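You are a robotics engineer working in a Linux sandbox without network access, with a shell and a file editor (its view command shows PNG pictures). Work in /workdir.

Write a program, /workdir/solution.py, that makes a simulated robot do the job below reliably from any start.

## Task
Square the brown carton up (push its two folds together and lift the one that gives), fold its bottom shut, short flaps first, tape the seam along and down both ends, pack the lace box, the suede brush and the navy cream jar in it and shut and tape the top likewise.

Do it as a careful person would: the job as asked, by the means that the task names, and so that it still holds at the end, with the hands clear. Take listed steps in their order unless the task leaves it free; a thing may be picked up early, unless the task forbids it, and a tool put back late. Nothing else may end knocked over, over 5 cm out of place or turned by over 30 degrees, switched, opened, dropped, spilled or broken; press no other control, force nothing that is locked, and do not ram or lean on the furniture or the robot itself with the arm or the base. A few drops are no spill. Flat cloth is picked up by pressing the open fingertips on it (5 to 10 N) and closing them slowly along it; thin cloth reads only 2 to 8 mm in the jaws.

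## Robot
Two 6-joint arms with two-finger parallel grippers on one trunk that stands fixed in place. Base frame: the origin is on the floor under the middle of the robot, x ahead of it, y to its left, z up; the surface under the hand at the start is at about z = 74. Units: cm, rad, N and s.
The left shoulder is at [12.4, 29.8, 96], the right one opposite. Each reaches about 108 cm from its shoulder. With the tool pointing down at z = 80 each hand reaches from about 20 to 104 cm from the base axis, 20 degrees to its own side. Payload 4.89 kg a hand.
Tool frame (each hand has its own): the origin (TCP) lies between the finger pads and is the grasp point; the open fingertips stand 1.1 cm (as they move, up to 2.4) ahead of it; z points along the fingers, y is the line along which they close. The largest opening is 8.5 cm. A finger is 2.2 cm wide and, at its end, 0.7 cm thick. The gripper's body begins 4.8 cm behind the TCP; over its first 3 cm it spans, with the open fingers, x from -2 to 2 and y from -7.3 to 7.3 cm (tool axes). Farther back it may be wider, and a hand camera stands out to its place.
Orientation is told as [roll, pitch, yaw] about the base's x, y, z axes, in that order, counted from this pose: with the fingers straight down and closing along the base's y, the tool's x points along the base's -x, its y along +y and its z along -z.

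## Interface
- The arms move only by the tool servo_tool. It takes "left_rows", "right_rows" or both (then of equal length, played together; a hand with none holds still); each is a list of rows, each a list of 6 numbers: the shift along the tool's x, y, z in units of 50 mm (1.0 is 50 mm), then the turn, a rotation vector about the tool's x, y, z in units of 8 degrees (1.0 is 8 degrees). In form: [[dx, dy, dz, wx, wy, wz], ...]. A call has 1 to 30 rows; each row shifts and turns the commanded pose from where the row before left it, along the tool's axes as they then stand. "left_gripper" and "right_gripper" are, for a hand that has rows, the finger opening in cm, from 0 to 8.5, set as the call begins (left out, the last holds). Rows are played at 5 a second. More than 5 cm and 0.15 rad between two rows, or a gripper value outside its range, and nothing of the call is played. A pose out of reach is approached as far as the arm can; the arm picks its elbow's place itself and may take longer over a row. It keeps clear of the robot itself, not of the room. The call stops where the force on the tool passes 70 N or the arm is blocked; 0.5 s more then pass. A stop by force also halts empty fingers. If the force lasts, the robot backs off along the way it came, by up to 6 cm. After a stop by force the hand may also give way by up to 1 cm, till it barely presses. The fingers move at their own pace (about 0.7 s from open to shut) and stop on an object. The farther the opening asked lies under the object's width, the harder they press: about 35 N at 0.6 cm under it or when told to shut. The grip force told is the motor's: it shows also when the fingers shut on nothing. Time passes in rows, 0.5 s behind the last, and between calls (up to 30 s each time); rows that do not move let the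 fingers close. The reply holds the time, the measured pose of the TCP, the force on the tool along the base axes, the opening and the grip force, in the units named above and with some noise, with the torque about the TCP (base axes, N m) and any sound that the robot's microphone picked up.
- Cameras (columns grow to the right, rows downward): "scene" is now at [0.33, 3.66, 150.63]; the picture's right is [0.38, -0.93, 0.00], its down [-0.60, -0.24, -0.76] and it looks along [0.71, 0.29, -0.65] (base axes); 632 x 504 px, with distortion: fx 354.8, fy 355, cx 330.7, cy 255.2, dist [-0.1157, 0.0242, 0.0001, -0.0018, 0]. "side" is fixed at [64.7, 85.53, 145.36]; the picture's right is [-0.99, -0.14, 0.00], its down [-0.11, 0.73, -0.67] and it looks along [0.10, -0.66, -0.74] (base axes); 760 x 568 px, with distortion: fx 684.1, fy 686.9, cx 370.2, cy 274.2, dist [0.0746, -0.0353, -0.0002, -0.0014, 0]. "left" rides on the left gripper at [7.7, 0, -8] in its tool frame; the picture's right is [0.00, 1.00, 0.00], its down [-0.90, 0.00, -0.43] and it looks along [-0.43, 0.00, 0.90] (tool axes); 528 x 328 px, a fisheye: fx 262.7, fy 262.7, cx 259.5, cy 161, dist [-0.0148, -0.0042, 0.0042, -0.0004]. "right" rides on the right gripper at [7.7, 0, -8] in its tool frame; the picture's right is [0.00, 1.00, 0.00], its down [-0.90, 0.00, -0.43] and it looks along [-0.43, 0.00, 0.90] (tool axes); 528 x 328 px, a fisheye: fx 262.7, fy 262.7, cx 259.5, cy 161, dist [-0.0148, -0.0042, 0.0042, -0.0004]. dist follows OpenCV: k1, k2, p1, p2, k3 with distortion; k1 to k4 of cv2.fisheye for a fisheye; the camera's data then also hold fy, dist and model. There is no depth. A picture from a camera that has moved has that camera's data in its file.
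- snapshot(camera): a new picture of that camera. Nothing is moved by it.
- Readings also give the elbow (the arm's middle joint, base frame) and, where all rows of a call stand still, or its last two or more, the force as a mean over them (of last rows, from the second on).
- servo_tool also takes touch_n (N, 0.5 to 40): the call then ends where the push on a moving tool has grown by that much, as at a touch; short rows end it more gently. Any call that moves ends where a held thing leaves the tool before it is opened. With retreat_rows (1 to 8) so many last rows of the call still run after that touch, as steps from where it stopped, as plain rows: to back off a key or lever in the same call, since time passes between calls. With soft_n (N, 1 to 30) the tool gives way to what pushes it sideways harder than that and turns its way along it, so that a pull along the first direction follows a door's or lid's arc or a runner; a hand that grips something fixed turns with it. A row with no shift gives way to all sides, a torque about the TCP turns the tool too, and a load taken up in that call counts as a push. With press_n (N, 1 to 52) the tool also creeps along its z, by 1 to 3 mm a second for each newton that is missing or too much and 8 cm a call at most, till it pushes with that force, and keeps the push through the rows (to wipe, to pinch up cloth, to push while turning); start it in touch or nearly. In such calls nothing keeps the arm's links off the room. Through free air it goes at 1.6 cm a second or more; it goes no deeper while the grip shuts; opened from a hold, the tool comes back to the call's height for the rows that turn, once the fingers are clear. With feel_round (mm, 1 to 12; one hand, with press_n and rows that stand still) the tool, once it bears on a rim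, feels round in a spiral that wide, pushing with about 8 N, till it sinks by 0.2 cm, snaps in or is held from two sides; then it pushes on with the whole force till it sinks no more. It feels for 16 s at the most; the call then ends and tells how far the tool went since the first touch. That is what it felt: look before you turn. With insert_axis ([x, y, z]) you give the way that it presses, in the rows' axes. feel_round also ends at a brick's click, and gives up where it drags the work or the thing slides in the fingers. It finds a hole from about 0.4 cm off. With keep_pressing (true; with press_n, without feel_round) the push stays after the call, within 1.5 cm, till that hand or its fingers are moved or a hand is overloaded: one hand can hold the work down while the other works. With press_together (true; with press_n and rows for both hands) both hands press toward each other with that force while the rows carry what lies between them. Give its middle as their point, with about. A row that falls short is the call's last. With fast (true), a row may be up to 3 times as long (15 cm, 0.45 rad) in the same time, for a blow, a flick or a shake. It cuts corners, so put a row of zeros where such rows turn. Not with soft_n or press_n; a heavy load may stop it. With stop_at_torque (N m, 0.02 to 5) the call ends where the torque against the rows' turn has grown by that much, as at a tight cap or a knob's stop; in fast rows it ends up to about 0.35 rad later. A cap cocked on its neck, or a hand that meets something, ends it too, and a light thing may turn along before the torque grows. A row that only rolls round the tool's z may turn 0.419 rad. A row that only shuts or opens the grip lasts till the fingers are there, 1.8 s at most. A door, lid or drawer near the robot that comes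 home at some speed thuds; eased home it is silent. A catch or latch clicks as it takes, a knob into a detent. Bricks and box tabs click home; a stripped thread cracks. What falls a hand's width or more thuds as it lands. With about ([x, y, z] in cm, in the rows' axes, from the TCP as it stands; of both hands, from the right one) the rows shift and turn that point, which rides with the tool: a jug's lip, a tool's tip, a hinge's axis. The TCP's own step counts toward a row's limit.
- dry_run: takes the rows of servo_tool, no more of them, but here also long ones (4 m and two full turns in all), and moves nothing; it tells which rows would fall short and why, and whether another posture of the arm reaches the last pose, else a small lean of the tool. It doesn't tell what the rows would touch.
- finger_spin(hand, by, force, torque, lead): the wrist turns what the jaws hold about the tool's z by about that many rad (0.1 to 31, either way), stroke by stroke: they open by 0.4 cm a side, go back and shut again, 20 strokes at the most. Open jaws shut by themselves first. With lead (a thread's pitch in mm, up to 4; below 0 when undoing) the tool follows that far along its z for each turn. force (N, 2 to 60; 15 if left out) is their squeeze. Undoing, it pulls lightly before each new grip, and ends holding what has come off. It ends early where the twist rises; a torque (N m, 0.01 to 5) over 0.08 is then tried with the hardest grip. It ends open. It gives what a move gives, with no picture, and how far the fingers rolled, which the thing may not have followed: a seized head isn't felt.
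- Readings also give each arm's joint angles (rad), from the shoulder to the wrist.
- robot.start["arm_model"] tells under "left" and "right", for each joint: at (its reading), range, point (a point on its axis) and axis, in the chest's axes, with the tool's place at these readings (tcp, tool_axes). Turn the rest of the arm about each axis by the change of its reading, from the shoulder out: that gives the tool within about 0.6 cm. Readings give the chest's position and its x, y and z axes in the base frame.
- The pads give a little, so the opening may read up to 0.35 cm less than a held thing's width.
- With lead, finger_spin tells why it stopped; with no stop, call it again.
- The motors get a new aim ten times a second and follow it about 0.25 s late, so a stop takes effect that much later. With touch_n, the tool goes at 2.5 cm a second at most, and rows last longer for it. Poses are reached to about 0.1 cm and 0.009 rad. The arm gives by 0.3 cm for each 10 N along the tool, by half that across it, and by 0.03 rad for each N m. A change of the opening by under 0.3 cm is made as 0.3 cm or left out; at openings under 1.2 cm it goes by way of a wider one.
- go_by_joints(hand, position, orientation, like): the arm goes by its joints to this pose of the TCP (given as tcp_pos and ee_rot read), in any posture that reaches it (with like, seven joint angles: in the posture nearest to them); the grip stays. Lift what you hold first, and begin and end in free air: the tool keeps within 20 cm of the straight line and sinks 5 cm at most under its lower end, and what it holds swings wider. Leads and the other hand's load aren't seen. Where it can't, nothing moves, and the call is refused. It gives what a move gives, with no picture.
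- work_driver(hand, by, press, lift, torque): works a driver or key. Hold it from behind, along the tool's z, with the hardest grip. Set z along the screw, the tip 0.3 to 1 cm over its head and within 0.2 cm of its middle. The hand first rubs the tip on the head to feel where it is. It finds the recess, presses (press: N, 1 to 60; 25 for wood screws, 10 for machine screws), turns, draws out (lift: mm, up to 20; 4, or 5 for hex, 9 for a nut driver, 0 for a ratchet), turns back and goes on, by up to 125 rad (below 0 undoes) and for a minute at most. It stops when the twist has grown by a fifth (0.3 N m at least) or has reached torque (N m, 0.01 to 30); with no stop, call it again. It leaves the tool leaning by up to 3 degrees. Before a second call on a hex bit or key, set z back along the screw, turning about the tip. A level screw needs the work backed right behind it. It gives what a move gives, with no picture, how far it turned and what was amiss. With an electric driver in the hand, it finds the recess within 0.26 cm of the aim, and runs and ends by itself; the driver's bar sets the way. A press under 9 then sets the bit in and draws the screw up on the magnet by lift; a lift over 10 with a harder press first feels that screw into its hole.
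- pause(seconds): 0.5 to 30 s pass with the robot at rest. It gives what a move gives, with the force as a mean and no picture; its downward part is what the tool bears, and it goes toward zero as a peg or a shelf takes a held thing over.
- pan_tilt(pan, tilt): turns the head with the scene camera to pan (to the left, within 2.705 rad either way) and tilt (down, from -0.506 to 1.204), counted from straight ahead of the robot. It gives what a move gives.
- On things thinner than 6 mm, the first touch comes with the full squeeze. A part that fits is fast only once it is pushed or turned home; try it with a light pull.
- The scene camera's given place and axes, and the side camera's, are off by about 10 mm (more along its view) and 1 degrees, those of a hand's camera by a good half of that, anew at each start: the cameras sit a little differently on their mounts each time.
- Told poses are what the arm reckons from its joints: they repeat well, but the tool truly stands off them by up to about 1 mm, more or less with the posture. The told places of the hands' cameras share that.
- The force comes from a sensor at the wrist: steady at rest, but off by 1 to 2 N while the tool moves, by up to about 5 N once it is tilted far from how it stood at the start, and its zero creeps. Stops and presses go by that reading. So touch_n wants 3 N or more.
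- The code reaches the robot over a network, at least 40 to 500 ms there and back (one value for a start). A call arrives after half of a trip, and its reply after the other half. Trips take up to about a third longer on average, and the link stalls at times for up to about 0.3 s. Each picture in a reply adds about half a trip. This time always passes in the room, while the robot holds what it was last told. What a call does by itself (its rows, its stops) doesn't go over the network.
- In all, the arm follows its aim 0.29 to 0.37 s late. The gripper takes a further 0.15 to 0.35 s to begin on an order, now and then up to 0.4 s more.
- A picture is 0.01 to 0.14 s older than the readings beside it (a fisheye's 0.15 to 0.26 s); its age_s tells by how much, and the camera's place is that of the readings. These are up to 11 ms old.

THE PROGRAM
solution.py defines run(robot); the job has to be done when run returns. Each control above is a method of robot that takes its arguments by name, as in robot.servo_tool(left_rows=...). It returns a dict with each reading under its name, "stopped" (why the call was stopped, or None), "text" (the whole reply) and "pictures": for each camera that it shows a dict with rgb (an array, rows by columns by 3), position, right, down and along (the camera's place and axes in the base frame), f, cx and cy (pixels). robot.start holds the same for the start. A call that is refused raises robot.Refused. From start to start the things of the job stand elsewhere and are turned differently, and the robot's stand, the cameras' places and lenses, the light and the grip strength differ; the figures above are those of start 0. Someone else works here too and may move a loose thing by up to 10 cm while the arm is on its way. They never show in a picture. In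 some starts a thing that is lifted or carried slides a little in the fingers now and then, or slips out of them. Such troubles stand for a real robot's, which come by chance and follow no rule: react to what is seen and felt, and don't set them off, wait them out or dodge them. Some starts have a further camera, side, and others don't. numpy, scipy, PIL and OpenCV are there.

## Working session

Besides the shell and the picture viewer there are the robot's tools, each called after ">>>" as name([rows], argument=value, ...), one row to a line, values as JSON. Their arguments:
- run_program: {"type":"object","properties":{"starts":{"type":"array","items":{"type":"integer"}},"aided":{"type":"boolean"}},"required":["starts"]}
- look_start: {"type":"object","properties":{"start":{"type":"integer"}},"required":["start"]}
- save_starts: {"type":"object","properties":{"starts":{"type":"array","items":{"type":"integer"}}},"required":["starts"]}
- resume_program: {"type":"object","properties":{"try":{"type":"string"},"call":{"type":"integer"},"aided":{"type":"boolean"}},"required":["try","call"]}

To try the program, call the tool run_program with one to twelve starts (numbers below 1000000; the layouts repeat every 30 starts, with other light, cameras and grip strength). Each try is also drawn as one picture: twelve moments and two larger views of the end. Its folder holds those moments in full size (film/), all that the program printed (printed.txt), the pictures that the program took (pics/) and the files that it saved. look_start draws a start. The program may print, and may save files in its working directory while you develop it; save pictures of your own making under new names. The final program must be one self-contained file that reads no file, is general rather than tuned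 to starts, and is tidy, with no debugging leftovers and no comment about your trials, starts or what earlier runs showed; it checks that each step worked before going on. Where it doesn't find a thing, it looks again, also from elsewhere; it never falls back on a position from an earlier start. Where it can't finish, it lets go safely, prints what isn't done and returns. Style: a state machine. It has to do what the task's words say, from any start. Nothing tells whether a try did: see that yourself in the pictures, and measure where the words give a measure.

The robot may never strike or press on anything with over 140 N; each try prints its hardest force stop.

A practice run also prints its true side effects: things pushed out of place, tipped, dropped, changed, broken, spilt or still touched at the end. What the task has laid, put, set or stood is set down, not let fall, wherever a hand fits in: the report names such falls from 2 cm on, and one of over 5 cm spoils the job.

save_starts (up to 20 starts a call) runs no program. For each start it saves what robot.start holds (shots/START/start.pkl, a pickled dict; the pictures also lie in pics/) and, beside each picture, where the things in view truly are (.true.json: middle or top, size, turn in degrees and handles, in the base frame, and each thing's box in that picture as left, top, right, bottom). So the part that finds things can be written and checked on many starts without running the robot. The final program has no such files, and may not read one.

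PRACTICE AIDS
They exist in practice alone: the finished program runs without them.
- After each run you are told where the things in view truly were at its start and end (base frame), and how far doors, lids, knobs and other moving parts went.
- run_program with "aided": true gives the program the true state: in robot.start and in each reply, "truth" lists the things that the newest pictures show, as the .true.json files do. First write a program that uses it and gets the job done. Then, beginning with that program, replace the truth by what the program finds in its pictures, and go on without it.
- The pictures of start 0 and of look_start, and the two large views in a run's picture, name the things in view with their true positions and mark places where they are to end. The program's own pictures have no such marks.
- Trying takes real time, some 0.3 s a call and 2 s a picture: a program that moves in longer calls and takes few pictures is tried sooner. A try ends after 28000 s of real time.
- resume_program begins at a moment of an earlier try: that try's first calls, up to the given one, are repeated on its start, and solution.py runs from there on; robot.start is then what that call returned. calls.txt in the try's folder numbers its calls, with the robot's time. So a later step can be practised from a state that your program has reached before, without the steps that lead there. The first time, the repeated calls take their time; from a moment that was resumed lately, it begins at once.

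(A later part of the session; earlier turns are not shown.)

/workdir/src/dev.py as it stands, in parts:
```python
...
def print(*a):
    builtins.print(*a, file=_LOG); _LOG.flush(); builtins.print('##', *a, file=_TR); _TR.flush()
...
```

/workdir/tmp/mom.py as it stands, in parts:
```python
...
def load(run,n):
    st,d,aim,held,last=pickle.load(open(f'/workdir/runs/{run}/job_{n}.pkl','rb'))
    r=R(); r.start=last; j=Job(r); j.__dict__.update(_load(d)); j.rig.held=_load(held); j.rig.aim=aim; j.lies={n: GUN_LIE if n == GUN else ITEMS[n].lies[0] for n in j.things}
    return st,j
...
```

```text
truly, at the end (base frame, cm): brown carton middle [82.7, 27.6, 79.2], turned -88.0 degrees; lace box middle [76.2, 30.8, 76.0], turned -179.0 degrees; brown carton inside top [74.0, 27.2, 74.8], turned -88.0 degrees; suede brush middle [76.6, 25.3, 76.5], turned 2.0 degrees; navy cream jar middle [68.5, 28.8, 76.6], turned 119.0 degrees; brown carton left top flap middle [73.6, 35.4, 83.3], turned to 98.4 degrees (shut 90.0, open 0.0); brown carton back top flap middle [69.6, 27.6, 84.3], turned to 90.5 degrees (shut 90.0, open 0.0); brown carton left wall middle [73.6, 39.7, 79.2], turned to 91.7 degrees (shut 90.0, open 0.0); brown carton back wall middle [65.3, 27.5, 79.2], turned to 88.3 degrees (shut 90.0, open 0.0); brown cream jar middle [72.4, -48.6, 76.9], turned 0.0 degrees; brown carton left bottom flap middle [73.6, 35.4, 74.5], turned to 89.7 degrees (shut 90.0, open 0.0)
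truly, parts that move: brown carton left bottom flap turns from 90 (shut) to 0 (open) degrees: 0 at the start, 0 to 166.7 on the way, 89.7 at the end; brown carton front bottom flap turns from 90 (shut) to 0 (open) degrees: 0 at the start, -1.5 to 90.4 on the way, 90 at the end; brown carton right bottom flap turns from 90 (shut) to 0 (open) degrees: -0 at the start, -0 to 163 on the way, 89.7 at the end; brown carton back bottom flap turns from 90 (shut) to 0 (open) degrees: 0 at the start, -1.5 to 90.5 on the way, 90 at the end; brown carton left wall turns from 90 (shut) to 0 (open) degrees: 2 at the start, 2 to 135 on the way, 91.7 at the end; brown carton back wall turns from 90 (shut) to 0 (open) degrees: 178 at the start, 45 to 178 on the way, 88.3 at the end; brown carton back top flap turns from 90 (shut) to 0 (open) degrees: 0 at the start, -0.4 to 90.5 on the way, 90.5 at the end; brown carton front top flap turns from 90 (shut) to 0 (open) degrees: 0 at the start, -2 to 90.4 on the way, 90.2 at the end
All done.

start 229: the program ran to its end; ended at 1014 s after 367 calls; force stops 0; side effects: none; picture: runs/080_start229/film.png
truly, at the start (base frame, cm): brown carton middle [82.3, 36.0, 74.2], turned -90.0 degrees; lace box middle [96.0, -1.4, 75.4], turned 110.0 degrees; brown carton inside top [77.9, 36.0, 82.8], turned -90.0 degrees; suede brush middle [85.0, -0.1, 76.0], turned 164.0 degrees; navy cream jar middle [70.4, 1.9, 76.1], turned -117.0 degrees; brown carton left bottom flap middle [73.3, 39.5, 74.9], turned to 0.0 degrees (shut 90.0, open 0.0); brown carton front bottom flap middle [72.9, 36.0, 74.2], turned to 0.0 degrees (shut 90.0, open 0.0); brown carton left wall middle [82.3, 39.5, 74.9], turned to 2.0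 degrees (shut 90.0, open 0.0); brown carton back bottom flap middle [72.9, 19.0, 75.2], turned to 0.0 degrees (shut 90.0, open 0.0); red tape gun middle [87.2, 57.4, 76.9], turned 10.0 degrees
truly, at the end (base frame, cm): brown carton middle [83.1, 27.6, 79.2], turned -88.0 degrees; lace box middle [76.7, 31.3, 76.0], turned -178.0 degrees; brown carton inside top [74.4, 27.3, 74.8], turned -88.0 degrees; suede brush middle [76.7, 25.4, 76.5], turned -179.0 degrees; navy cream jar middle [69.7, 28.8, 76.6], turned 34.0 degrees; brown carton left top flap middle [74.0, 35.4, 83.3], turned to 98.2 degrees (shut 90.0, open 0.0); brown carton back top flap middle [70.0, 27.5, 84.3], turned to 90.5 degrees (shut 90.0, open 0.0); brown carton left wall middle [73.9, 39.6, 79.2], turned to 91.3 degrees (shut 90.0, open 0.0); brown carton back wall middle [65.7, 27.3, 79.2], turned to 88.7 degrees (shut 90.0, open 0.0); brown cream jar middle [72.4, -48.6, 76.9], turned 0.0 degrees
truly, parts that move: brown carton left bottom flap turns from 90 (shut) to 0 (open) degrees: 0 at the start, 0 to 166.9 on the way, 89.7 at the end; brown carton front bottom flap turns from 90 (shut) to 0 (open) degrees: 0 at the start, -1.5 to 90.5 on the way, 90 at the end; brown carton left wall turns from 90 (shut) to 0 (open) degrees: 2 at the start, 2 to 135 on the way, 91.3 at the end; brown carton back bottom flap turns from 90 (shut) to 0 (open) degrees: 0 at the start, -1.5 to 90.6 on the way, 90 at the end; brown carton right bottom flap turns from 90 (shut) to 0 (open) degrees: -0 at the start, -0 to 163 on the way, 89.7 at the end; brown carton back wall turns from 90 (shut) to 0 (open) degrees: 178 at the start, 45 to 178 on the way, 88.7 at the end; brown carton back top flap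 turns from 90 (shut) to 0 (open) degrees: 0 at the start, 0 to 90.6 on the way, 90.5 at the end; brown carton front top flap turns from 90 (shut) to 0 (open) degrees: 0 at the start, -2.1 to 90.5 on the way, 90.4 at the end
pack: the navy cream jar has slipped out of the fingers
All done.

start 230: the program ran to its end; ended at 992 s after 388 calls; force stops 0; side effects: none; picture: runs/080_start230/film.png
truly, at the start (base frame, cm): lace box middle [96.7, -1.6, 75.4], turned 122.0 degrees; brown carton inside top [85.7, 41.2, 82.8], turned -116.0 degrees; suede brush middle [87.9, -1.5, 76.1], turned -98.0 degrees; navy cream jar middle [78.2, 7.7, 76.1], turned -66.0 degrees; brown carton back bottom flap middle [73.8, 28.1, 75.2], turned to 0.0 degrees (shut 90.0, open 0.0); brown carton right bottom flap middle [72.6, 24.8, 74.5], turned to -0.0 degrees (shut 90.0, open 0.0); brown carton front bottom flap middle [81.2, 43.4, 74.2], turned to 0.0 degrees (shut 90.0, open 0.0); brown cream jar middle [72.4, -48.6, 76.9], turned 0.0 degrees; brown carton left bottom flap middle [83.1, 46.3, 74.9], turned to 0.0 degrees (shut 90.0, open 0.0); brown carton back wall middle [82.2, 24.0, 75.2], turned to 178.0 degrees (shut 90.0, open 0.0); brown carton right wall middle [80.6, 20.8, 74.5], turned to 2.0 degrees (shut 90.0, open 0.0); shine brush middle [76.2, -56.3, 76.8], turned 0.0 degrees; black cream jar middle [80.2, -48.6, 76.9], turned 0.0 degrees
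truly, at the end (base frame, cm): brown carton middle [83.0, 27.8, 79.2], turned -88.0 degrees; lace box middle [76.6, 31.6, 76.0], turned -178.0 degrees; brown carton inside top [74.3, 27.4, 74.8], turned -88.0 degrees; suede brush middle [77.0, 25.6, 76.5], turned 2.0 degrees; navy cream jar middle [69.3, 29.2, 76.6], turned 83.0 degrees; brown carton left top flap middle [73.8, 35.6, 83.3], turned to 98.2 degrees (shut 90.0, open 0.0); brown carton back top flap middle [69.9, 27.7, 84.3], turned to 90.5 degrees (shut 90.0, open 0.0); brown carton left wall middle [73.8, 39.8, 79.2], turned to 91.7 degrees (shut 90.0, open 0.0); brown carton back wall middle [65.6, 27.5, 79.2], turned to 88.3 degrees (shut 90.0, open 0.0); brown cream jar middle [72.4, -48.6, 76.9], turned 0.0 degrees
truly, parts that move: brown carton back bottom flap turns from 90 (shut) to 0 (open) degrees: 0 at the start, 0 to 90.5 on the way, 90 at the end; brown carton right bottom flap turns from 90 (shut) to 0 (open) degrees: -0 at the start, -0 to 163.7 on the way, 89.7 at the end; brown carton front bottom flap turns from 90 (shut) to 0 (open) degrees: 0 at the start, 0 to 90.3 on the way, 90 at the end; brown carton left bottom flap turns from 90 (shut) to 0 (open) degrees: 0 at the start, 0 to 164.9 on the way, 89.7 at the end; brown carton back wall turns from 90 (shut) to 0 (open) degrees: 178 at the start, 45 to 178 on the way, 88.3 at the end; brown carton right wall turns from 90 (shut) to 0 (open) degrees: 2 at the start, 2 to 135 on the way, 91.7 at the end; brown carton right top flap turns from 90 (shut) to 0 (open) degrees: -0 at the start, -0 to 161.5 on the way, 95.8 at the end; brown carton back top flap turns from 90 (shut) to 0 (open) degrees: 0 at the start, -0.4 to 90.5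 on the way, 90.5 at the end
All done.

start 231: the program ran to its end; ended at 971 s after 374 calls; force stops 0; side effects: none; picture: runs/080_start231/film.png
truly, at the start (base frame, cm): brown carton middle [77.3, 41.0, 74.2], turned -90.0 degrees; lace box middle [95.9, 3.1, 75.4], turned -50.0 degrees; brown carton inside top [72.9, 41.0, 82.8], turned -90.0 degrees; suede brush middle [78.1, 2.8, 76.1], turned -172.0 degrees; navy cream jar middle [68.2, 6.4, 76.1], turned -90.0 degrees; brown carton left bottom flap middle [68.3, 44.5, 74.9], turned to 0.0 degrees (shut 90.0, open 0.0); brown carton front bottom flap middle [67.9, 41.0, 74.2], turned to 0.0 degrees (shut 90.0, open 0.0); brown carton left wall middle [77.3, 44.5, 74.9], turned to 2.0 degrees (shut 90.0, open 0.0); polishing cloth middle [81.1, -15.9, 76.1], its own corners [[75.2, -8.9, 74.2], [73.0, -18.5, 74.2], [88.2, -16.1, 74.2], [86.5, -4.6, 74.3]], 30% lying open; brown carton back bottom flap middle [67.9, 24.0, 75.2], turned to 0.0 degrees (shut 90.0, open 0.0); brown carton right bottom flap middle [68.3, 20.5, 74.5], turned to -0.0 degrees (shut 90.0, open 0.0); brown carton back wall middle [77.3, 24.0, 75.2], turned to 178.0 degrees (shut 90.0, open 0.0); brown carton left top flap middle [86.3, 44.5, 74.9], turned to 0.0 degrees (shut 90.0, open 0.0)
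truly, at the end (base frame, cm): brown carton middle [77.9, 32.1, 79.2], turned -88.0 degrees; lace box middle [71.6, 36.0, 76.0], turned 2.0 degrees; brown carton inside top [69.3, 31.9, 74.8], turned -88.0 degrees; suede brush middle [71.6, 30.0, 76.5], turned -179.0 degrees; navy cream jar middle [64.4, 33.6, 76.6], turned -29.0 degrees; brown carton left top flap middle [68.9, 40.1, 83.3], turned to 98.1 degrees (shut 90.0, open 0.0); brown carton back top flap middle [64.9, 32.3, 84.3], turned to 90.4 degrees (shut 90.0, open 0.0); brown carton left wall middle [68.9, 44.3, 79.2], turned to 91.8 degrees (shut 90.0, open 0.0); brown carton back wall middle [60.6, 32.2, 79.2], turned to 88.2 degrees (shut 90.0, open 0.0); brown cream jar middle [67.4, -43.6, 76.9], turned 0.0 degrees; brown carton front top flap middle [73.6, 32.0, 84.3], turned to 90.3 degrees (shut 90.0, open 0.0); brown carton left bottom flap middle [68.9, 40.0, 74.5], turned to 89.7 degrees (shut 90.0, open 0.0); brown carton back bottom flap middle [64.9, 32.3, 74.2], turned to 90.0 degrees (shut 90.0, open 0.0); black cream jar middle [75.2, -43.6, 76.9], turned 0.0 degrees; brown carton right top flap middle [69.6, 24.3, 83.4], turned to 96.4 degrees (shut 90.0, open 0.0); shine brush middle [71.2, -51.3, 76.8], turned 0.0 degrees
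truly, parts that move: brown carton left bottom flap turns from 90 (shut) to 0 (open) degrees: 0 at the start, 0 to 167.5 on the way, 89.7 at the end; brown carton front bottom flap turns from 90 (shut) to 0 (open) degrees: 0 at the start, -1.5 to 90.5 on the way, 90 at the end; brown carton left wall turns from 90 (shut) to 0 (open) degrees: 2 at the start, 2 to 135 on the way, 91.8 at the end; brown carton back bottom flap turns from 90 (shut) to 0 (open) degrees: 0 at the start, -0.7 to 90.5 on the way, 90 at the end; brown carton right bottom flap turns from 90 (shut) to 0 (open) degrees: -0 at the start, -0 to 168.2 on the way, 89.7 at the end; brown carton back wall turns from 90 (shut) to 0 (open) degrees: 178 at the start, 45 to 178 on the way, 88.2 at the end; brown carton left top flap turns from 90 (shut) to 0 (open) degrees: 0 at the start, 0 to 167.4 on the way, 98.1 at the end; brown carton back top flap turns from 90 (shut) to 0 (open) degrees: 0 at the start, -0.4 to 90.5 on the way, 90.4 at the end
gather: the navy cream jar has slipped out of the fingers
All done.

start 232: the program ran to its end; ended at 976 s after 386 calls; force stops 0; side effects: none; picture: runs/080_start232/film.png
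truly, at the start (base frame, cm): lace box middle [78.3, 1.4, 75.3], turned 5.0 degrees; brown carton inside top [81.6, 36.0, 82.8], turned -104.0 degrees; suede brush middle [100.9, 5.3, 76.0], turned 84.0 degrees; navy cream jar middle [69.1, 3.4, 76.1], turned -155.0 degrees; polishing cloth middle [86.1, -20.9, 76.1], its own corners [[80.2, -13.9, 74.2], [78.0, -23.5, 74.2], [93.2, -21.1, 74.2], [91.5, -9.6, 74.3]], 30% lying open; brown carton left bottom flap middle [78.0, 40.6, 74.9], turned to 0.0 degrees (shut 90.0, open 0.0); brown carton front bottom flap middle [76.8, 37.3, 74.2], turned to 0.0 degrees (shut 90.0, open 0.0); brown carton right bottom flap middle [72.0, 17.3, 74.5], turned to -0.0 degrees (shut 90.0, open 0.0); brown carton right wall middle [80.7, 15.1, 74.5], turned to 2.0 degrees (shut 90.0, open 0.0); brown carton left wall middle [86.8, 38.3, 74.9], turned to 2.0 degrees (shut 90.0, open 0.0); brown carton back bottom flap middle [72.5, 20.8, 75.2], turned to 0.0 degrees (shut 90.0, open 0.0); brown cream jar middle [72.4, -48.6, 76.9], turned 0.0 degrees; brown carton right top flap middle [89.4, 12.8, 74.5], turned to -0.0 degrees (shut 90.0, open 0.0); brown carton back wall middle [81.6, 18.5, 75.2], turned to 178.0 degrees (shut 90.0, open 0.0); red tape gun middle [87.9, 58.7, 76.9], turned 12.0 degrees; black cream jar middle [80.2, -48.6, 76.9], turned 0.0 degrees
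truly, at the end (base frame, cm): brown carton middle [82.8, 28.0, 79.2], turned -89.0 degrees; lace box middle [76.6, 31.8, 76.0], turned 0.0 degrees; brown carton inside top [74.1, 28.0, 74.8], turned -89.0 degrees; suede brush middle [76.2, 26.0, 76.5], turned 1.0 degrees; navy cream jar middle [68.6, 29.8, 76.6], turned -4.0 degrees; brown carton left top flap middle [74.0, 35.8, 83.3], turned to 98.0 degrees (shut 90.0, open 0.0); brown carton back top flap middle [69.7, 27.9, 84.3], turned to 90.6 degrees (shut 90.0, open 0.0); brown carton left wall middle [74.0, 40.1, 79.2], turned to 89.8 degrees (shut 90.0, open 0.0); brown carton back wall middle [65.4, 27.8, 79.2], turned to 90.2 degrees (shut 90.0, open 0.0); brown cream jar middle [72.4, -48.6, 76.9], turned 0.0 degrees
truly, parts that move: brown carton left bottom flap turns from 90 (shut) to 0 (open) degrees: 0 at the start, 0 to 165.5 on the way, 89.7 at the end; brown carton front bottom flap turns from 90 (shut) to 0 (open) degrees: 0 at the start, -1.5 to 90.7 on the way, 90 at the end; brown carton right bottom flap turns from 90 (shut) to 0 (open) degrees: -0 at the start, -0 to 165.1 on the way, 89.7 at the end; brown carton right wall turns from 90 (shut) to 0 (open) degrees: 2 at the start, 2 to 135 on the way, 89.8 at the end; brown carton left wall turns from 90 (shut) to 0 (open) degrees: 2 at the start, 2 to 135 on the way, 89.8 at the end; brown carton back bottom flap turns from 90 (shut) to 0 (open) degrees: 0 at the start, -1.5 to 90.7 on the way, 90 at the end; brown carton right top flap turns from 90 (shut) to 0 (open) degrees: -0 at the start, -0 to 164.2 on the way, 96.8 at the end; brown carton back wall turns from 90 (shut) to 0 (open) degrees: 178 at the start, 45 to 178 on the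 way, 90.2 at the end
gather: the navy cream jar has slipped out of the fingers
pack: the navy cream jar has slipped out of the fingers
All done.

start 233: the program ran to its end; ended at 1178 s after 413 calls; force stops 0; side effects: none; picture: runs/080_start233/film.png
truly, at the start (base frame, cm): brown carton middle [75.1, 38.8, 74.2], turned -85.0 degrees; lace box middle [97.8, 7.5, 75.3], turned -77.0 degrees; brown carton inside top [70.7, 38.4, 82.8], turned -85.0 degrees; suede brush middle [85.4, 7.5, 76.0], turned -180.0 degrees; navy cream jar middle [73.4, 6.9, 76.1], turned -18.0 degrees; brown carton left bottom flap middle [65.9, 41.5, 74.9], turned to 0.0 degrees (shut 90.0, open 0.0); brown carton front bottom flap middle [65.8, 38.0, 74.2], turned to 0.0 degrees (shut 90.0, open 0.0); brown carton right bottom flap middle [67.8, 17.6, 74.5], turned to -0.0 degrees (shut 90.0, open 0.0); polishing cloth middle [81.1, -15.9, 76.1], its own corners [[75.2, -8.9, 74.2], [73.0, -18.5, 74.2], [88.2, -16.1, 74.2], [86.5, -4.6, 74.3]], 30% lying open; brown carton back bottom flap middle [67.1, 21.1, 75.2], turned to 0.0 degrees (shut 90.0, open 0.0); brown carton left wall middle [74.8, 42.3, 74.9], turned to 2.0 degrees (shut 90.0, open 0.0); brown carton back wall middle [76.5, 21.8, 75.2], turned to 178.0 degrees (shut 90.0, open 0.0)
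truly, at the end (base frame, cm): brown carton middle [77.8, 32.0, 79.2], turned -88.0 degrees; lace box middle [71.6, 35.7, 76.0], turned 1.0 degrees; brown carton inside top [69.1, 31.7, 74.8], turned -88.0 degrees; suede brush middle [71.8, 29.8, 76.5], turned -179.0 degrees; navy cream jar middle [63.9, 33.2, 76.6], turned 13.0 degrees; brown carton left top flap middle [68.7, 39.8, 83.2], turned to 99.2 degrees (shut 90.0, open 0.0); brown carton back top flap middle [64.7, 32.0, 84.3], turned to 90.5 degrees (shut 90.0, open 0.0); brown carton left wall middle [68.7, 44.1, 79.2], turned to 91.5 degrees (shut 90.0, open 0.0); brown carton back wall middle [60.4, 31.9, 79.2], turned to 88.5 degrees (shut 90.0, open 0.0); brown cream jar middle [67.4, -43.6, 76.9], turned 0.0 degrees; brown carton front top flap middle [73.4, 31.8, 84.3], turned to 90.4 degrees (shut 90.0, open 0.0); brown carton left bottom flap middle [68.7, 39.8, 74.5], turned to 89.7 degrees (shut 90.0, open 0.0); brown carton back bottom flap middle [64.7, 32.0, 74.2], turned to 90.0 degrees (shut 90.0, open 0.0); black cream jar middle [75.2, -43.6, 76.9], turned 0.0 degrees; shine brush middle [71.2, -51.3, 76.8], turned 0.0 degrees; brown carton right top flap middle [69.4, 24.0, 83.4], turned to 97.1 degrees (shut 90.0, open 0.0)
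truly, parts that move: brown carton left bottom flap turns from 90 (shut) to 0 (open) degrees: 0 at the start, 0 to 166.7 on the way, 89.7 at the end; brown carton front bottom flap turns from 90 (shut) to 0 (open) degrees: 0 at the start, -1.5 to 90.5 on the way, 90 at the end; brown carton right bottom flap turns from 90 (shut) to 0 (open) degrees: -0 at the start, -0 to 163.6 on the way, 89.7 at the end; brown carton back bottom flap turns from 90 (shut) to 0 (open) degrees: 0 at the start, -1.4 to 90.5 on the way, 90 at the end; brown carton left wall turns from 90 (shut) to 0 (open) degrees: 2 at the start, 2 to 135 on the way, 91.5 at the end; brown carton back wall turns from 90 (shut) to 0 (open) degrees: 178 at the start, 45 to 178 on the way, 88.5 at the end; brown carton back top flap turns from 90 (shut) to 0 (open) degrees: 0 at the start, 0 to 90.6 on the way, 90.5 at the end; brown carton front top flap turns from 90 (shut) to 0 (open) degrees: 0 at the start, -1.8 to 90.5 on the way, 90.4 at the end
pack: the lace box is not in the fingers
All done.

start 234: the program ran to its end; ended at 893 s after 355 calls; force stops 0; side effects: none; picture: runs/080_start234/film.png
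truly, at the start (base frame, cm): lace box middle [98.1, -1.1, 75.3], turned 8.0 degrees; brown carton inside top [68.3, 34.5, 82.8], turned -92.0 degrees; suede brush middle [78.6, 1.9, 76.0], turned 165.0 degrees; navy cream jar middle [68.6, 1.4, 76.1], turned -67.0 degrees; brown carton left bottom flap middle [63.8, 38.1, 74.9], turned to 0.0 degrees (shut 90.0, open 0.0); brown carton front bottom flap middle [63.4, 34.6, 74.2], turned to 0.0 degrees (shut 90.0, open 0.0); brown carton left wall middle [72.8, 37.8, 74.9], turned to 2.0 degrees (shut 90.0, open 0.0); brown carton right bottom flap middle [63.2, 14.1, 74.5], turned to -0.0 degrees (shut 90.0, open 0.0); polishing cloth middle [81.1, -20.9, 76.1], its own corners [[75.2, -13.9, 74.2], [73.0, -23.5, 74.2], [88.2, -21.1, 74.2], [86.5, -9.6, 74.3]], 30% lying open; brown carton left top flap middle [81.8, 37.6, 74.9], turned to 0.0 degrees (shut 90.0, open 0.0); brown carton back bottom flap middle [62.9, 17.6, 75.2], turned to 0.0 degrees (shut 90.0, open 0.0); brown carton front top flap middle [82.1, 34.1, 74.2], turned to 0.0 degrees (shut 90.0, open 0.0); brown carton right wall middle [72.2, 13.8, 74.5], turned to 2.0 degrees (shut 90.0, open 0.0); brown carton back wall middle [72.3, 17.4, 75.2], turned to 178.0 degrees (shut 90.0, open 0.0); red tape gun middle [83.9, 59.1, 76.9], turned 5.0 degrees; brown carton right top flap middle [81.2, 13.6, 74.5], turned to -0.0 degrees (shut 90.0, open 0.0)
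truly, at the end (base frame, cm): brown carton middle [77.7, 29.3, 79.2], turned -88.0 degrees; lace box middle [71.1, 33.0, 76.0], turned 2.0 degrees; brown carton inside top [69.0, 29.0, 74.8], turned -88.0 degrees; suede brush middle [71.3, 27.1, 76.5], turned -179.0 degrees; navy cream jar middle [63.9, 30.5, 76.4], turned -38.0 degrees; brown carton left top flap middle [68.6, 37.2, 83.3], turned to 98.1 degrees (shut 90.0, open 0.0); brown carton back top flap middle [64.6, 29.5, 84.3], turned to 90.4 degrees (shut 90.0, open 0.0); brown carton left wall middle [68.6, 41.5, 79.2], turned to 91.8 degrees (shut 90.0, open 0.0); brown carton back wall middle [60.3, 29.3, 79.2], turned to 88.2 degrees (shut 90.0, open 0.0); brown cream jar middle [67.4, -48.6, 76.9], turned 0.0 degrees; brown carton left bottom flap middle [68.6, 37.2, 74.5], turned to 89.7 degrees (shut 90.0, open 0.0); brown carton front top flap middle [73.3, 29.2, 84.3], turned to 90.2 degrees (shut 90.0, open 0.0); brown carton back bottom flap middle [64.6, 29.5, 74.2], turned to 90.0 degrees (shut 90.0, open 0.0); black cream jar middle [75.2, -48.6, 76.9], turned 0.0 degrees; brown carton right top flap middle [69.4, 21.5, 83.6], turned to 94.7 degrees (shut 90.0, open 0.0)
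truly, parts that move: brown carton left bottom flap turns from 90 (shut) to 0 (open) degrees: 0 at the start, 0 to 167.4 on the way, 89.7 at the end; brown carton front bottom flap turns from 90 (shut) to 0 (open) degrees: 0 at the start, -0.6 to 90.4 on the way, 90 at the end; brown carton left wall turns from 90 (shut) to 0 (open) degrees: 2 at the start, 2 to 135 on the way, 91.8 at the end; brown carton right bottom flap turns from 90 (shut) to 0 (open) degrees: -0 at the start, -0 to 163.2 on the way, 89.7 at the end; brown carton left top flap turns from 90 (shut) to 0 (open) degrees: 0 at the start, 0 to 168 on the way, 98.1 at the end; brown carton back bottom flap turns from 90 (shut) to 0 (open) degrees: 0 at the start, -0.2 to 90.4 on the way, 90 at the end; brown carton front top flap turns from 90 (shut) to 0 (open) degrees: 0 at the start, -1.8 to 90.4 on the way, 90.2 at the end; brown carton right wall turns from 90 (shut) to 0 (open) degrees: 2 at the start, 2 to 135 on the way, 91.8 at the end
pack: the lace box is not in the fingers
All done.

start 235: the program ran to its end; ended at 947 s after 393 calls; force stops 0; side effects: none; picture: runs/080_start235/film.png
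truly, at the start (base frame, cm): brown carton middle [78.0, 34.7, 74.2], turned -70.0 degrees; lace box middle [100.1, 6.6, 75.3], turned 73.0 degrees; brown carton inside top [73.8, 33.2, 82.8], turned -70.0 degrees; suede brush middle [81.4, -1.3, 76.1], turned 137.0 degrees; navy cream jar middle [66.5, 6.0, 76.1], turned -126.0 degrees; brown carton left bottom flap middle [68.3, 35.0, 74.9], turned to 0.0 degrees (shut 90.0, open 0.0); brown carton front bottom flap middle [69.1, 31.5, 74.2], turned to 0.0 degrees (shut 90.0, open 0.0); brown carton left wall middle [76.8, 38.0, 74.9], turned to 2.0 degrees (shut 90.0, open 0.0); polishing cloth middle [86.1, -20.9, 76.1], its own corners [[80.2, -13.9, 74.2], [78.0, -23.5, 74.2], [93.2, -21.1, 74.2], [91.5, -9.6, 74.3]], 30% lying open; brown carton right bottom flap middle [76.4, 12.4, 74.5], turned to -0.0 degrees (shut 90.0, open 0.0); brown carton back bottom flap middle [74.9, 15.6, 75.2], turned to 0.0 degrees (shut 90.0, open 0.0)
truly, at the end (base frame, cm): brown carton middle [82.5, 27.8, 79.2], turned -88.0 degrees; lace box middle [75.8, 31.5, 76.0], turned 2.0 degrees; brown carton inside top [73.9, 27.5, 74.8], turned -88.0 degrees; suede brush middle [76.1, 25.6, 76.5], turned -179.0 degrees; navy cream jar middle [68.8, 29.1, 76.6], turned 113.0 degrees; brown carton left top flap middle [73.5, 35.6, 83.4], turned to 97.3 degrees (shut 90.0, open 0.0); brown carton back top flap middle [69.5, 27.8, 84.3], turned to 90.5 degrees (shut 90.0, open 0.0); brown carton left wall middle [73.4, 39.9, 79.2], turned to 91.4 degrees (shut 90.0, open 0.0); brown carton back wall middle [65.2, 27.6, 79.2], turned to 88.6 degrees (shut 90.0, open 0.0); brown cream jar middle [72.4, -48.6, 76.9], turned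 0.0 degrees; brown carton left bottom flap middle [73.5, 35.6, 74.5], turned to 89.7 degrees (shut 90.0, open 0.0)
truly, parts that move: brown carton left bottom flap turns from 90 (shut) to 0 (open) degrees: 0 at the start, 0 to 167.7 on the way, 89.7 at the end; brown carton front bottom flap turns from 90 (shut) to 0 (open) degrees: 0 at the start, -1.5 to 90.5 on the way, 90 at the end; brown carton left wall turns from 90 (shut) to 0 (open) degrees: 2 at the start, 2 to 135 on the way, 91.4 at the end; brown carton right bottom flap turns from 90 (shut) to 0 (open) degrees: -0 at the start, -0 to 164.8 on the way, 89.7 at the end; brown carton back bottom flap turns from 90 (shut) to 0 (open) degrees: 0 at the start, -1.5 to 90.6 on the way, 90 at the end; brown carton back wall turns from 90 (shut) to 0 (open) degrees: 178 at the start, 45 to 178 on the way, 88.6 at the end; brown carton back top flap turns from 90 (shut) to 0 (open) degrees: 0 at the start, 0 to 90.5 on the way, 90.5 at the end; brown carton front top flap turns from 90 (shut) to 0 (open) degrees: 0 at the start, -1.8 to 90.5 on the way, 90.4 at the end
All done.

start 236: the program ran to its end; ended at 1020 s after 370 calls; force stops 0; side effects: none; picture: runs/080_start236/film.png
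truly, at the start (base frame, cm): brown carton middle [77.3, 36.0, 74.2], turned -90.0 degrees; lace box middle [96.0, 7.9, 75.3], turned 100.0 degrees; brown carton inside top [72.9, 36.0, 82.8], turned -90.0 degrees; suede brush middle [90.0, -2.8, 76.1], turned 48.0 degrees; navy cream jar middle [76.2, -2.5, 76.2], turned 88.0 degrees; polishing cloth middle [81.1, -20.9, 76.1], its own corners [[75.2, -13.9, 74.2], [73.0, -23.5, 74.2], [88.2, -21.1, 74.2], [86.5, -9.6, 74.3]], 30% lying open; brown carton left bottom flap middle [68.3, 39.5, 74.9], turned to 0.0 degrees (shut 90.0, open 0.0); brown carton front bottom flap middle [67.9, 36.0, 74.2], turned to 0.0 degrees (shut 90.0, open 0.0); brown carton right bottom flap middle [68.3, 15.5, 74.5], turned to -0.0 degrees (shut 90.0, open 0.0); brown carton left wall middle [77.3, 39.5, 74.9], turned to 2.0 degrees (shut 90.0, open 0.0); brown carton right wall middle [77.3, 15.4, 74.5], turned to 2.0 degrees (shut 90.0, open 0.0); brown carton back bottom flap middle [67.9, 19.0, 75.2], turned to 0.0 degrees (shut 90.0, open 0.0); shiny stud middle [105.4, -20.2, 90.8], turned -90.0 degrees; brown carton back wall middle [77.3, 19.0, 75.2], turned to 178.0 degrees (shut 90.0, open 0.0); brown cream jar middle [67.4, -48.6, 76.9], turned 0.0 degrees; brown carton right top flap middle [86.3, 15.5, 74.5], turned to -0.0 degrees (shut 90.0, open 0.0)
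truly, at the end (base frame, cm): brown carton middle [77.7, 29.8, 79.2], turned -89.0 degrees; lace box middle [71.2, 33.5, 76.0], turned -179.0 degrees; brown carton inside top [69.1, 29.6, 74.8], turned -89.0 degrees; suede brush middle [71.3, 27.6, 76.5], turned -179.0 degrees; navy cream jar middle [63.8, 31.2, 76.6], turned 118.0 degrees; brown carton left top flap middle [68.7, 37.7, 83.2], turned to 99.4 degrees (shut 90.0, open 0.0); brown carton back top flap middle [64.7, 29.9, 84.3], turned to 90.5 degrees (shut 90.0, open 0.0); brown carton left wall middle [68.7, 42.0, 79.2], turned to 91.4 degrees (shut 90.0, open 0.0); brown carton back wall middle [60.4, 29.8, 79.2], turned to 88.6 degrees (shut 90.0, open 0.0); brown cream jar middle [67.4, -48.6, 76.9], turned 0.0 degrees; brown carton left bottom flap middle [68.7, 37.7, 74.5], turned to 89.7 degrees (shut 90.0, open 0.0); brown carton front top flap middle [73.4, 29.7, 84.3], turned to 90.4 degrees (shut 90.0, open 0.0); brown carton back bottom flap middle [64.7, 29.9, 74.2], turned to 90.0 degrees (shut 90.0, open 0.0); brown carton right top flap middle [69.3, 21.9, 83.4], turned to 96.5 degrees (shut 90.0, open 0.0); black cream jar middle [75.2, -48.6, 76.9], turned 0.0 degrees
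truly, parts that move: brown carton left bottom flap turns from 90 (shut) to 0 (open) degrees: 0 at the start, 0 to 165.8 on the way, 89.7 at the end; brown carton front bottom flap turns from 90 (shut) to 0 (open) degrees: 0 at the start, -1.5 to 90.5 on the way, 90 at the end; brown carton right bottom flap turns from 90 (shut) to 0 (open) degrees: -0 at the start, -0 to 164.3 on the way, 89.7 at the end; brown carton left wall turns from 90 (shut) to 0 (open) degrees: 2 at the start, 2 to 135 on the way, 91.4 at the end; brown carton right wall turns from 90 (shut) to 0 (open) degrees: 2 at the start, 2 to 135 on the way, 91.4 at the end; brown carton back bottom flap turns from 90 (shut) to 0 (open) degrees: 0 at the start, -0.8 to 90.5 on the way, 90 at the end; brown carton back wall turns from 90 (shut) to 0 (open) degrees: 178 at the start, 45 to 178 on the way, 88.6 at the end; brown carton right top flap turns from 90 (shut) to 0 (open) degrees: -0 at the start, -0 to 163.3 on the way, 96.5 at the end
pack: the lace box is no longer where it was
pack: the navy cream jar has slipped out of the fingers
All done.
```

```bash
cd /workdir && cp solution.py old/clean_080.py && cp -r src old/src_080 && ls runs/080_start234/ && ls runs/080_start234/pics | tail -30 && ls runs/080_start234/film
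```

```text
calls.txt
film
film.png
pics
printed.txt
solution.py
288_left.json
288_left.png
300_left.json
300_left.png
302_left.json
302_left.png
313_left.json
313_left.png
331_left.json
331_left.png
333_left.json
333_left.png
335_left.json
335_left.png
340_left.json
340_left.png
344_left.json
344_left.png
349_left.json
349_left.png
389_left.json
389_left.png
395_left.json
395_left.png
398_left.json
398_left.png
401_left.json
401_left.png
404_right.json
404_right.png
00_0s.png
01_32s.png
02_81s.png
03_107s.png
04_157s.png
05_199s.png
06_289s.png
07_367s.png
08_510s.png
09_636s.png
10_832s.png
11_893s.png
```

View /workdir/runs/080_start234/film.png

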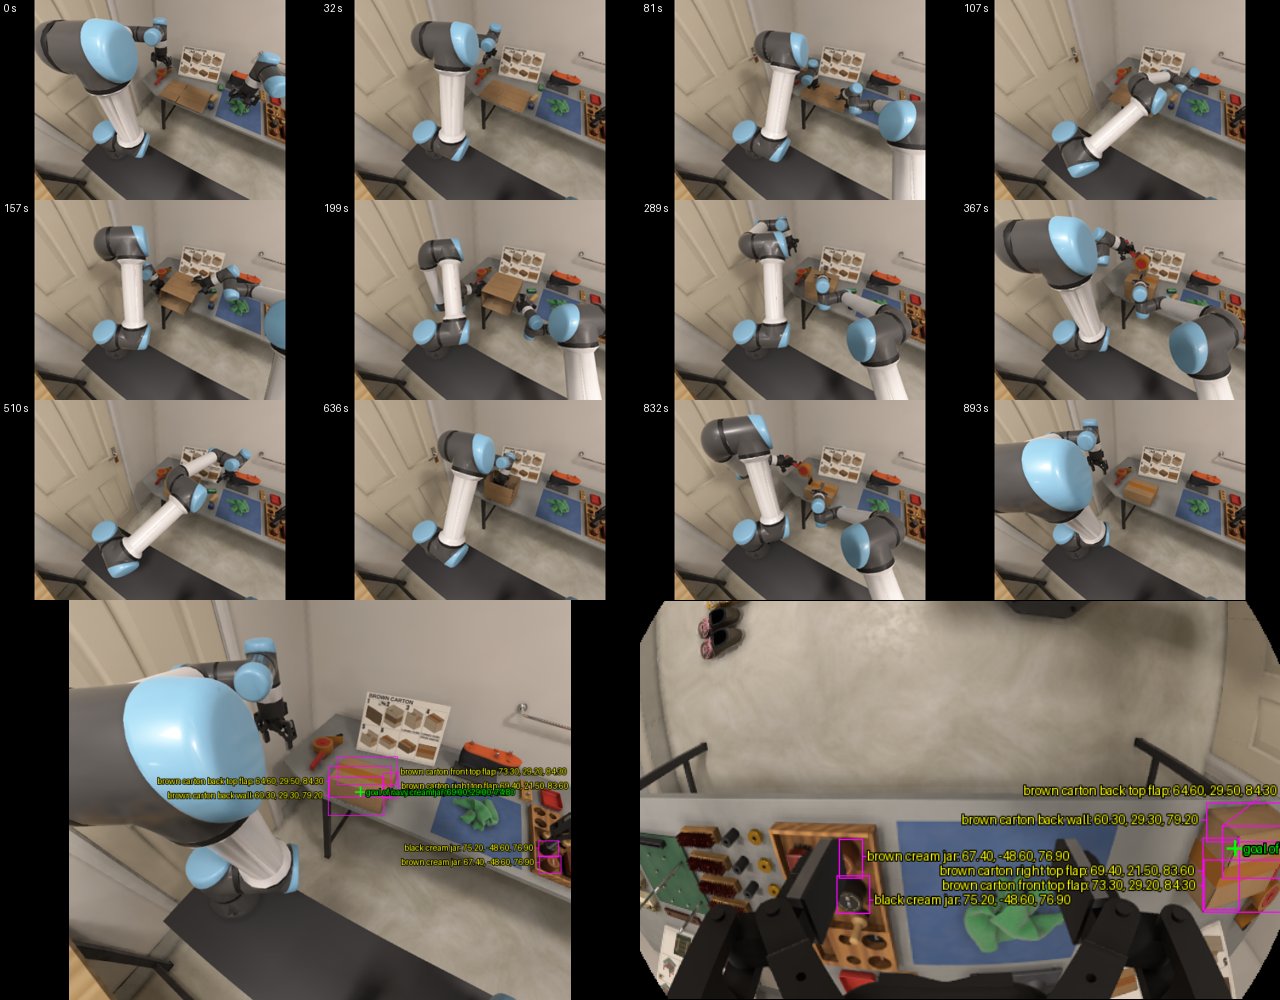

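View /workdir/runs/080_start232/film.png

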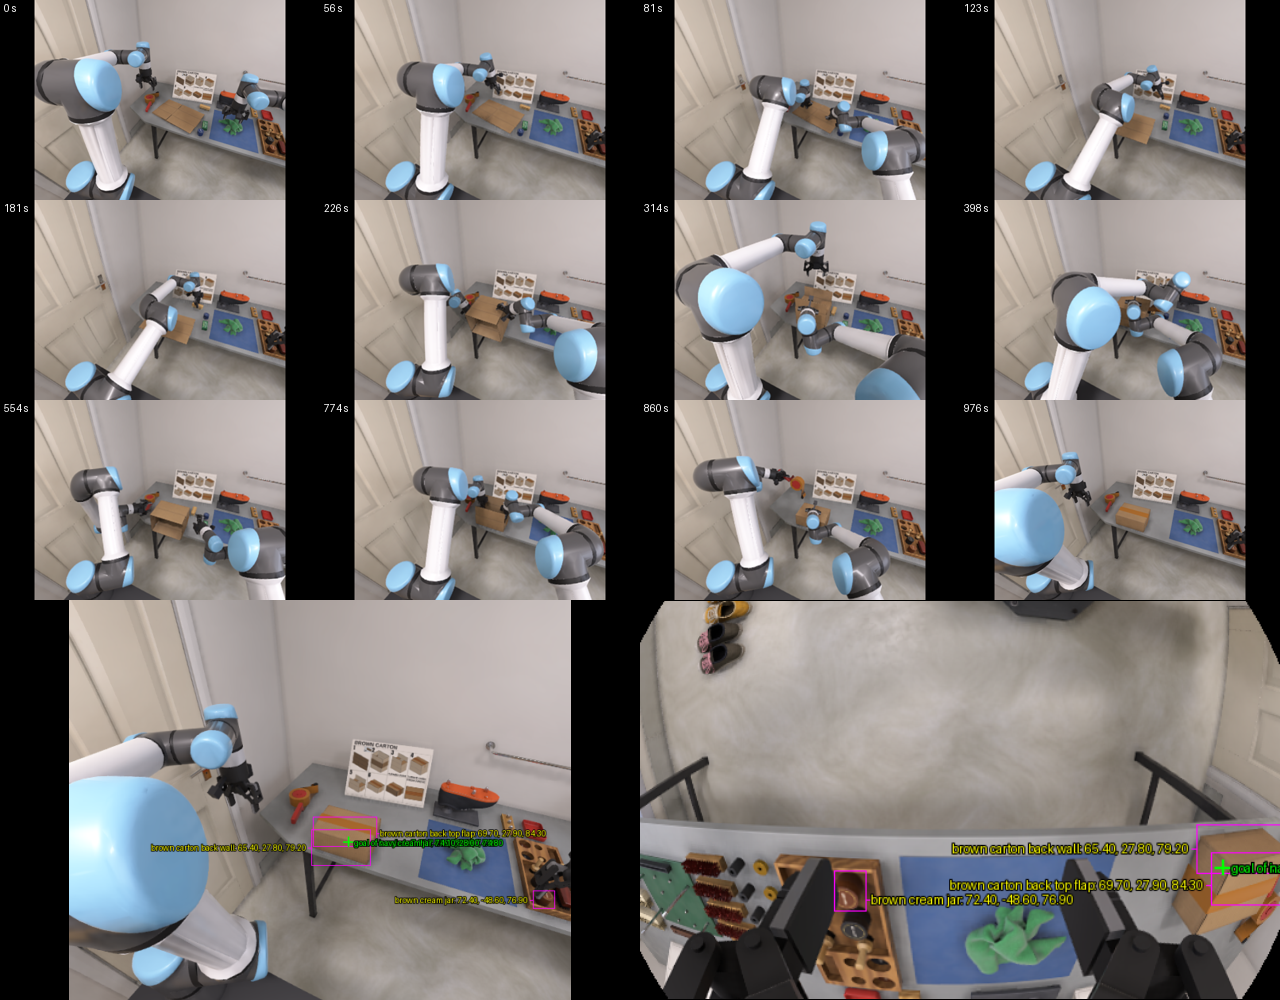

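```bash
cd /workdir && cat > tmp/mont80.py <<'E'
import glob,json,os,numpy as np
from PIL import Image,ImageDraw
ins=[];ends=[]
for s in range(225,237):
    d=f'runs/080_start{s}/pics'
    fs=sorted(glob.glob(d+'/*_left.png'),key=lambda f:int(os.path.basename(f).split('_')[0]))
    print(s,[ (os.path.basename(f)[:3], np.round(json.load(open(f[:-3]+'json'))['position']).astype(int).tolist()) for f in fs[-13:-8]])
    for lst,f in ((ins,fs[-11]),(ends,fs[-2])):
        im=Image.open(f).convert('RGB').resize((400,248)); ImageDraw.Draw(im).text((4,4),f'{s} {os.path.basename(f)}',fill=(255,255,0)); lst.append(im)
for lst,n in ((ins,'in'),(ends,'end')):
    M=Image.new('RGB',(1600,744))
    for i,im in enumerate(lst): M.paste(im,(i%4*400,i//4*248))
    M.save(f'tmp/m80_{n}.png')
E
python3 tmp/mont80.py
```

```text
225 [('332', [75, 27, 121]), ('334', [75, 27, 121]), ('345', [75, 27, 121]), ('363', [75, 27, 113]), ('365', [84, 57, 112])]
226 [('289', [74, 28, 121]), ('291', [74, 28, 121]), ('302', [74, 28, 121]), ('320', [74, 28, 113]), ('323', [85, 61, 112])]
227 [('315', [69, 32, 121]), ('317', [69, 32, 121]), ('328', [69, 32, 121]), ('346', [69, 32, 113]), ('348', [79, 62, 112])]
228 [('316', [74, 28, 121]), ('318', [74, 28, 121]), ('329', [74, 28, 121]), ('346', [74, 27, 112]), ('348', [83, 56, 112])]
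229 [('317', [74, 28, 121]), ('319', [75, 28, 121]), ('330', [75, 28, 121]), ('347', [75, 28, 113]), ('349', [83, 57, 112])]
230 [('336', [75, 28, 121]), ('338', [75, 28, 121]), ('349', [75, 28, 121]), ('367', [75, 28, 112]), ('369', [87, 61, 112])]
231 [('320', [69, 32, 121]), ('322', [69, 32, 121]), ('333', [69, 32, 121]), ('351', [70, 32, 112]), ('353', [78, 62, 112])]
232 [('338', [74, 28, 121]), ('340', [74, 28, 121]), ('351', [74, 28, 121]), ('369', [74, 28, 113]), ('371', [84, 58, 112])]
233 [('370', [69, 32, 121]), ('372', [69, 32, 121]), ('383', [69, 32, 121]), ('401', [69, 32, 113]), ('403', [87, 64, 112])]
234 [('300', [69, 29, 121]), ('302', [69, 29, 121]), ('313', [69, 30, 121]), ('331', [69, 29, 112]), ('333', [80, 58, 112])]
235 [('341', [74, 28, 121]), ('343', [74, 28, 121]), ('354', [74, 28, 121]), ('371', [74, 28, 113]), ('373', [83, 56, 112])]
236 [('323', [69, 30, 121]), ('325', [69, 29, 121]), ('336', [69, 30, 121]), ('354', [69, 30, 113]), ('356', [78, 56, 112])]
```

View /workdir/tmp/m80_in.png

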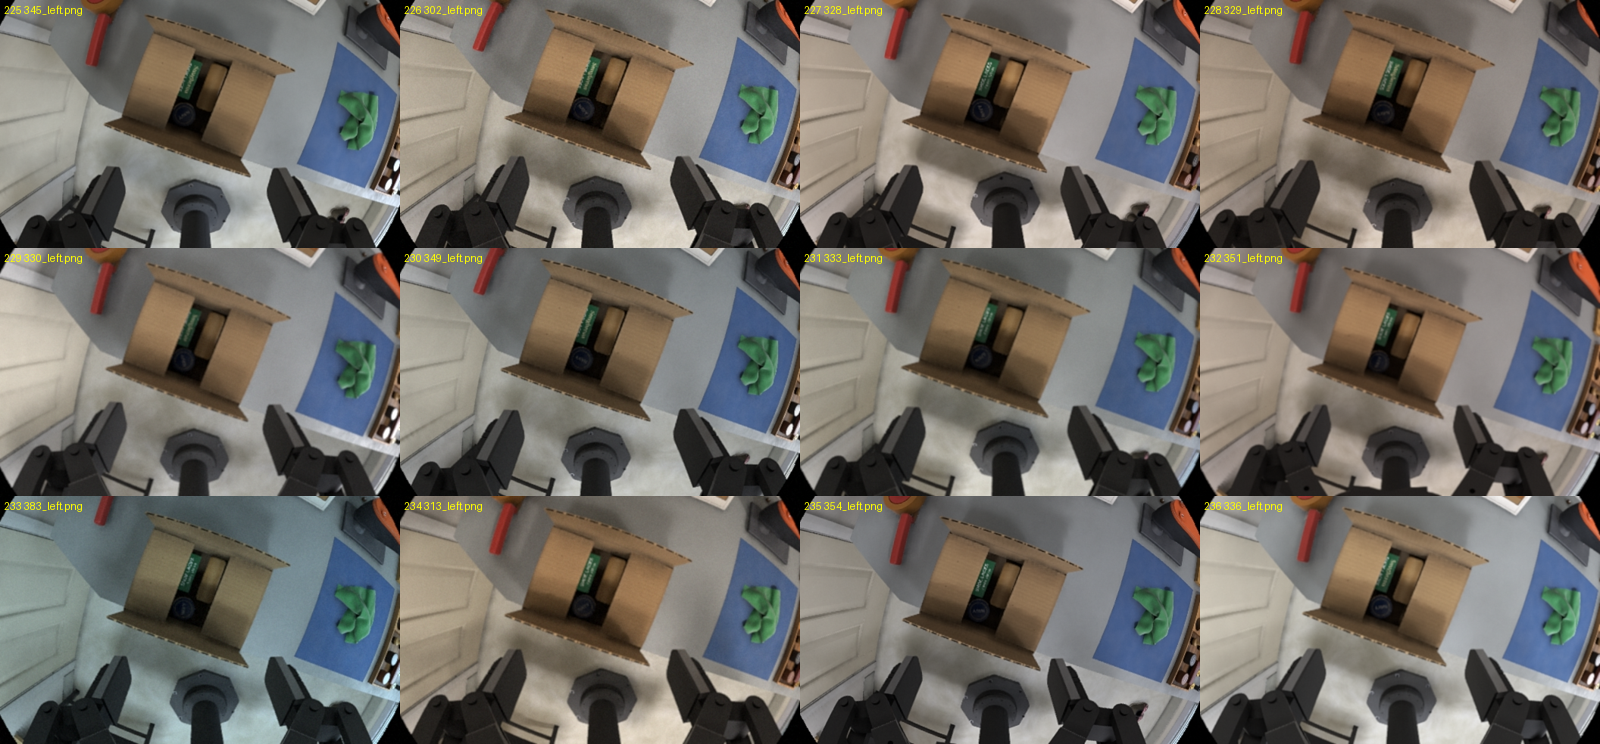

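View /workdir/tmp/m80_end.png

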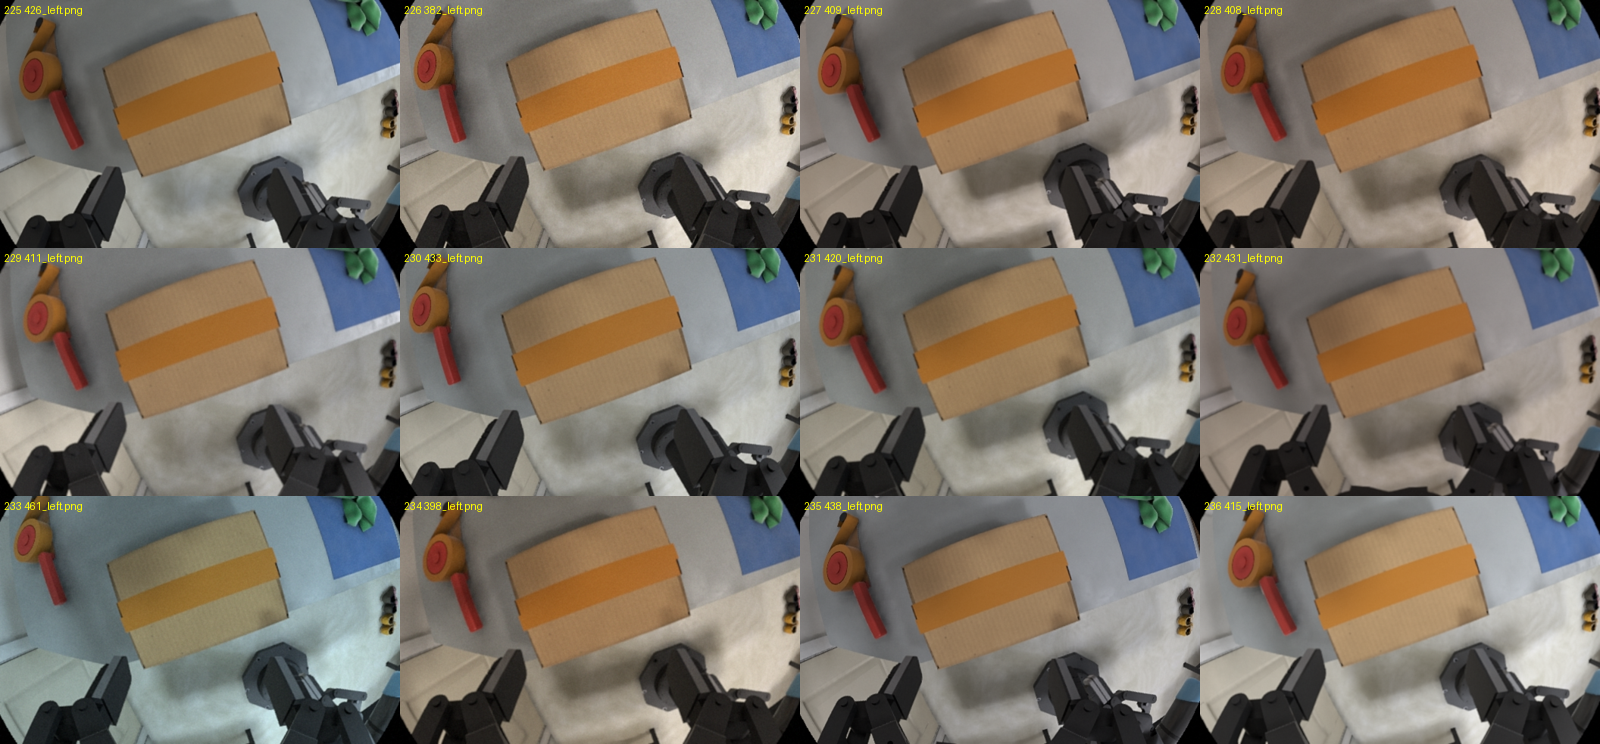

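```bash
cd /workdir && cat > tmp/mont80b.py <<'E'
import glob,os
from PIL import Image,ImageDraw
M=Image.new('RGB',(1680,696))
for k,s in enumerate(range(225,237)):
    d=f'runs/080_start{s}/pics'
    for j,h in enumerate(('left','right')):
        f=sorted(glob.glob(d+f'/*_{h}.png'),key=lambda f:int(os.path.basename(f).split('_')[0]))[-1]
        im=Image.open(f).convert('RGB').resize((280,174)); ImageDraw.Draw(im).text((4,4),f'{s} {h}',fill=(255,255,0))
        i=2*k+j; M.paste(im,(i%6*280,i//6*174))
M.save('tmp/m80_sides.png')
E
python3 tmp/mont80b.py; cmp solution.py runs/080_start236/solution.py && echo "identical to the one that ran"; grep -nE "^(import|from) " solution.py
```

```text
identical to the one that ran
5:import itertools
6:import math
7:import re
8:from collections import Counter, namedtuple
9:from contextlib import suppress
11:import cv2
12:import numpy as np
13:from scipy.ndimage import map_coordinates
14:from scipy.optimize import least_squares
15:from scipy.spatial.transform import Rotation
```

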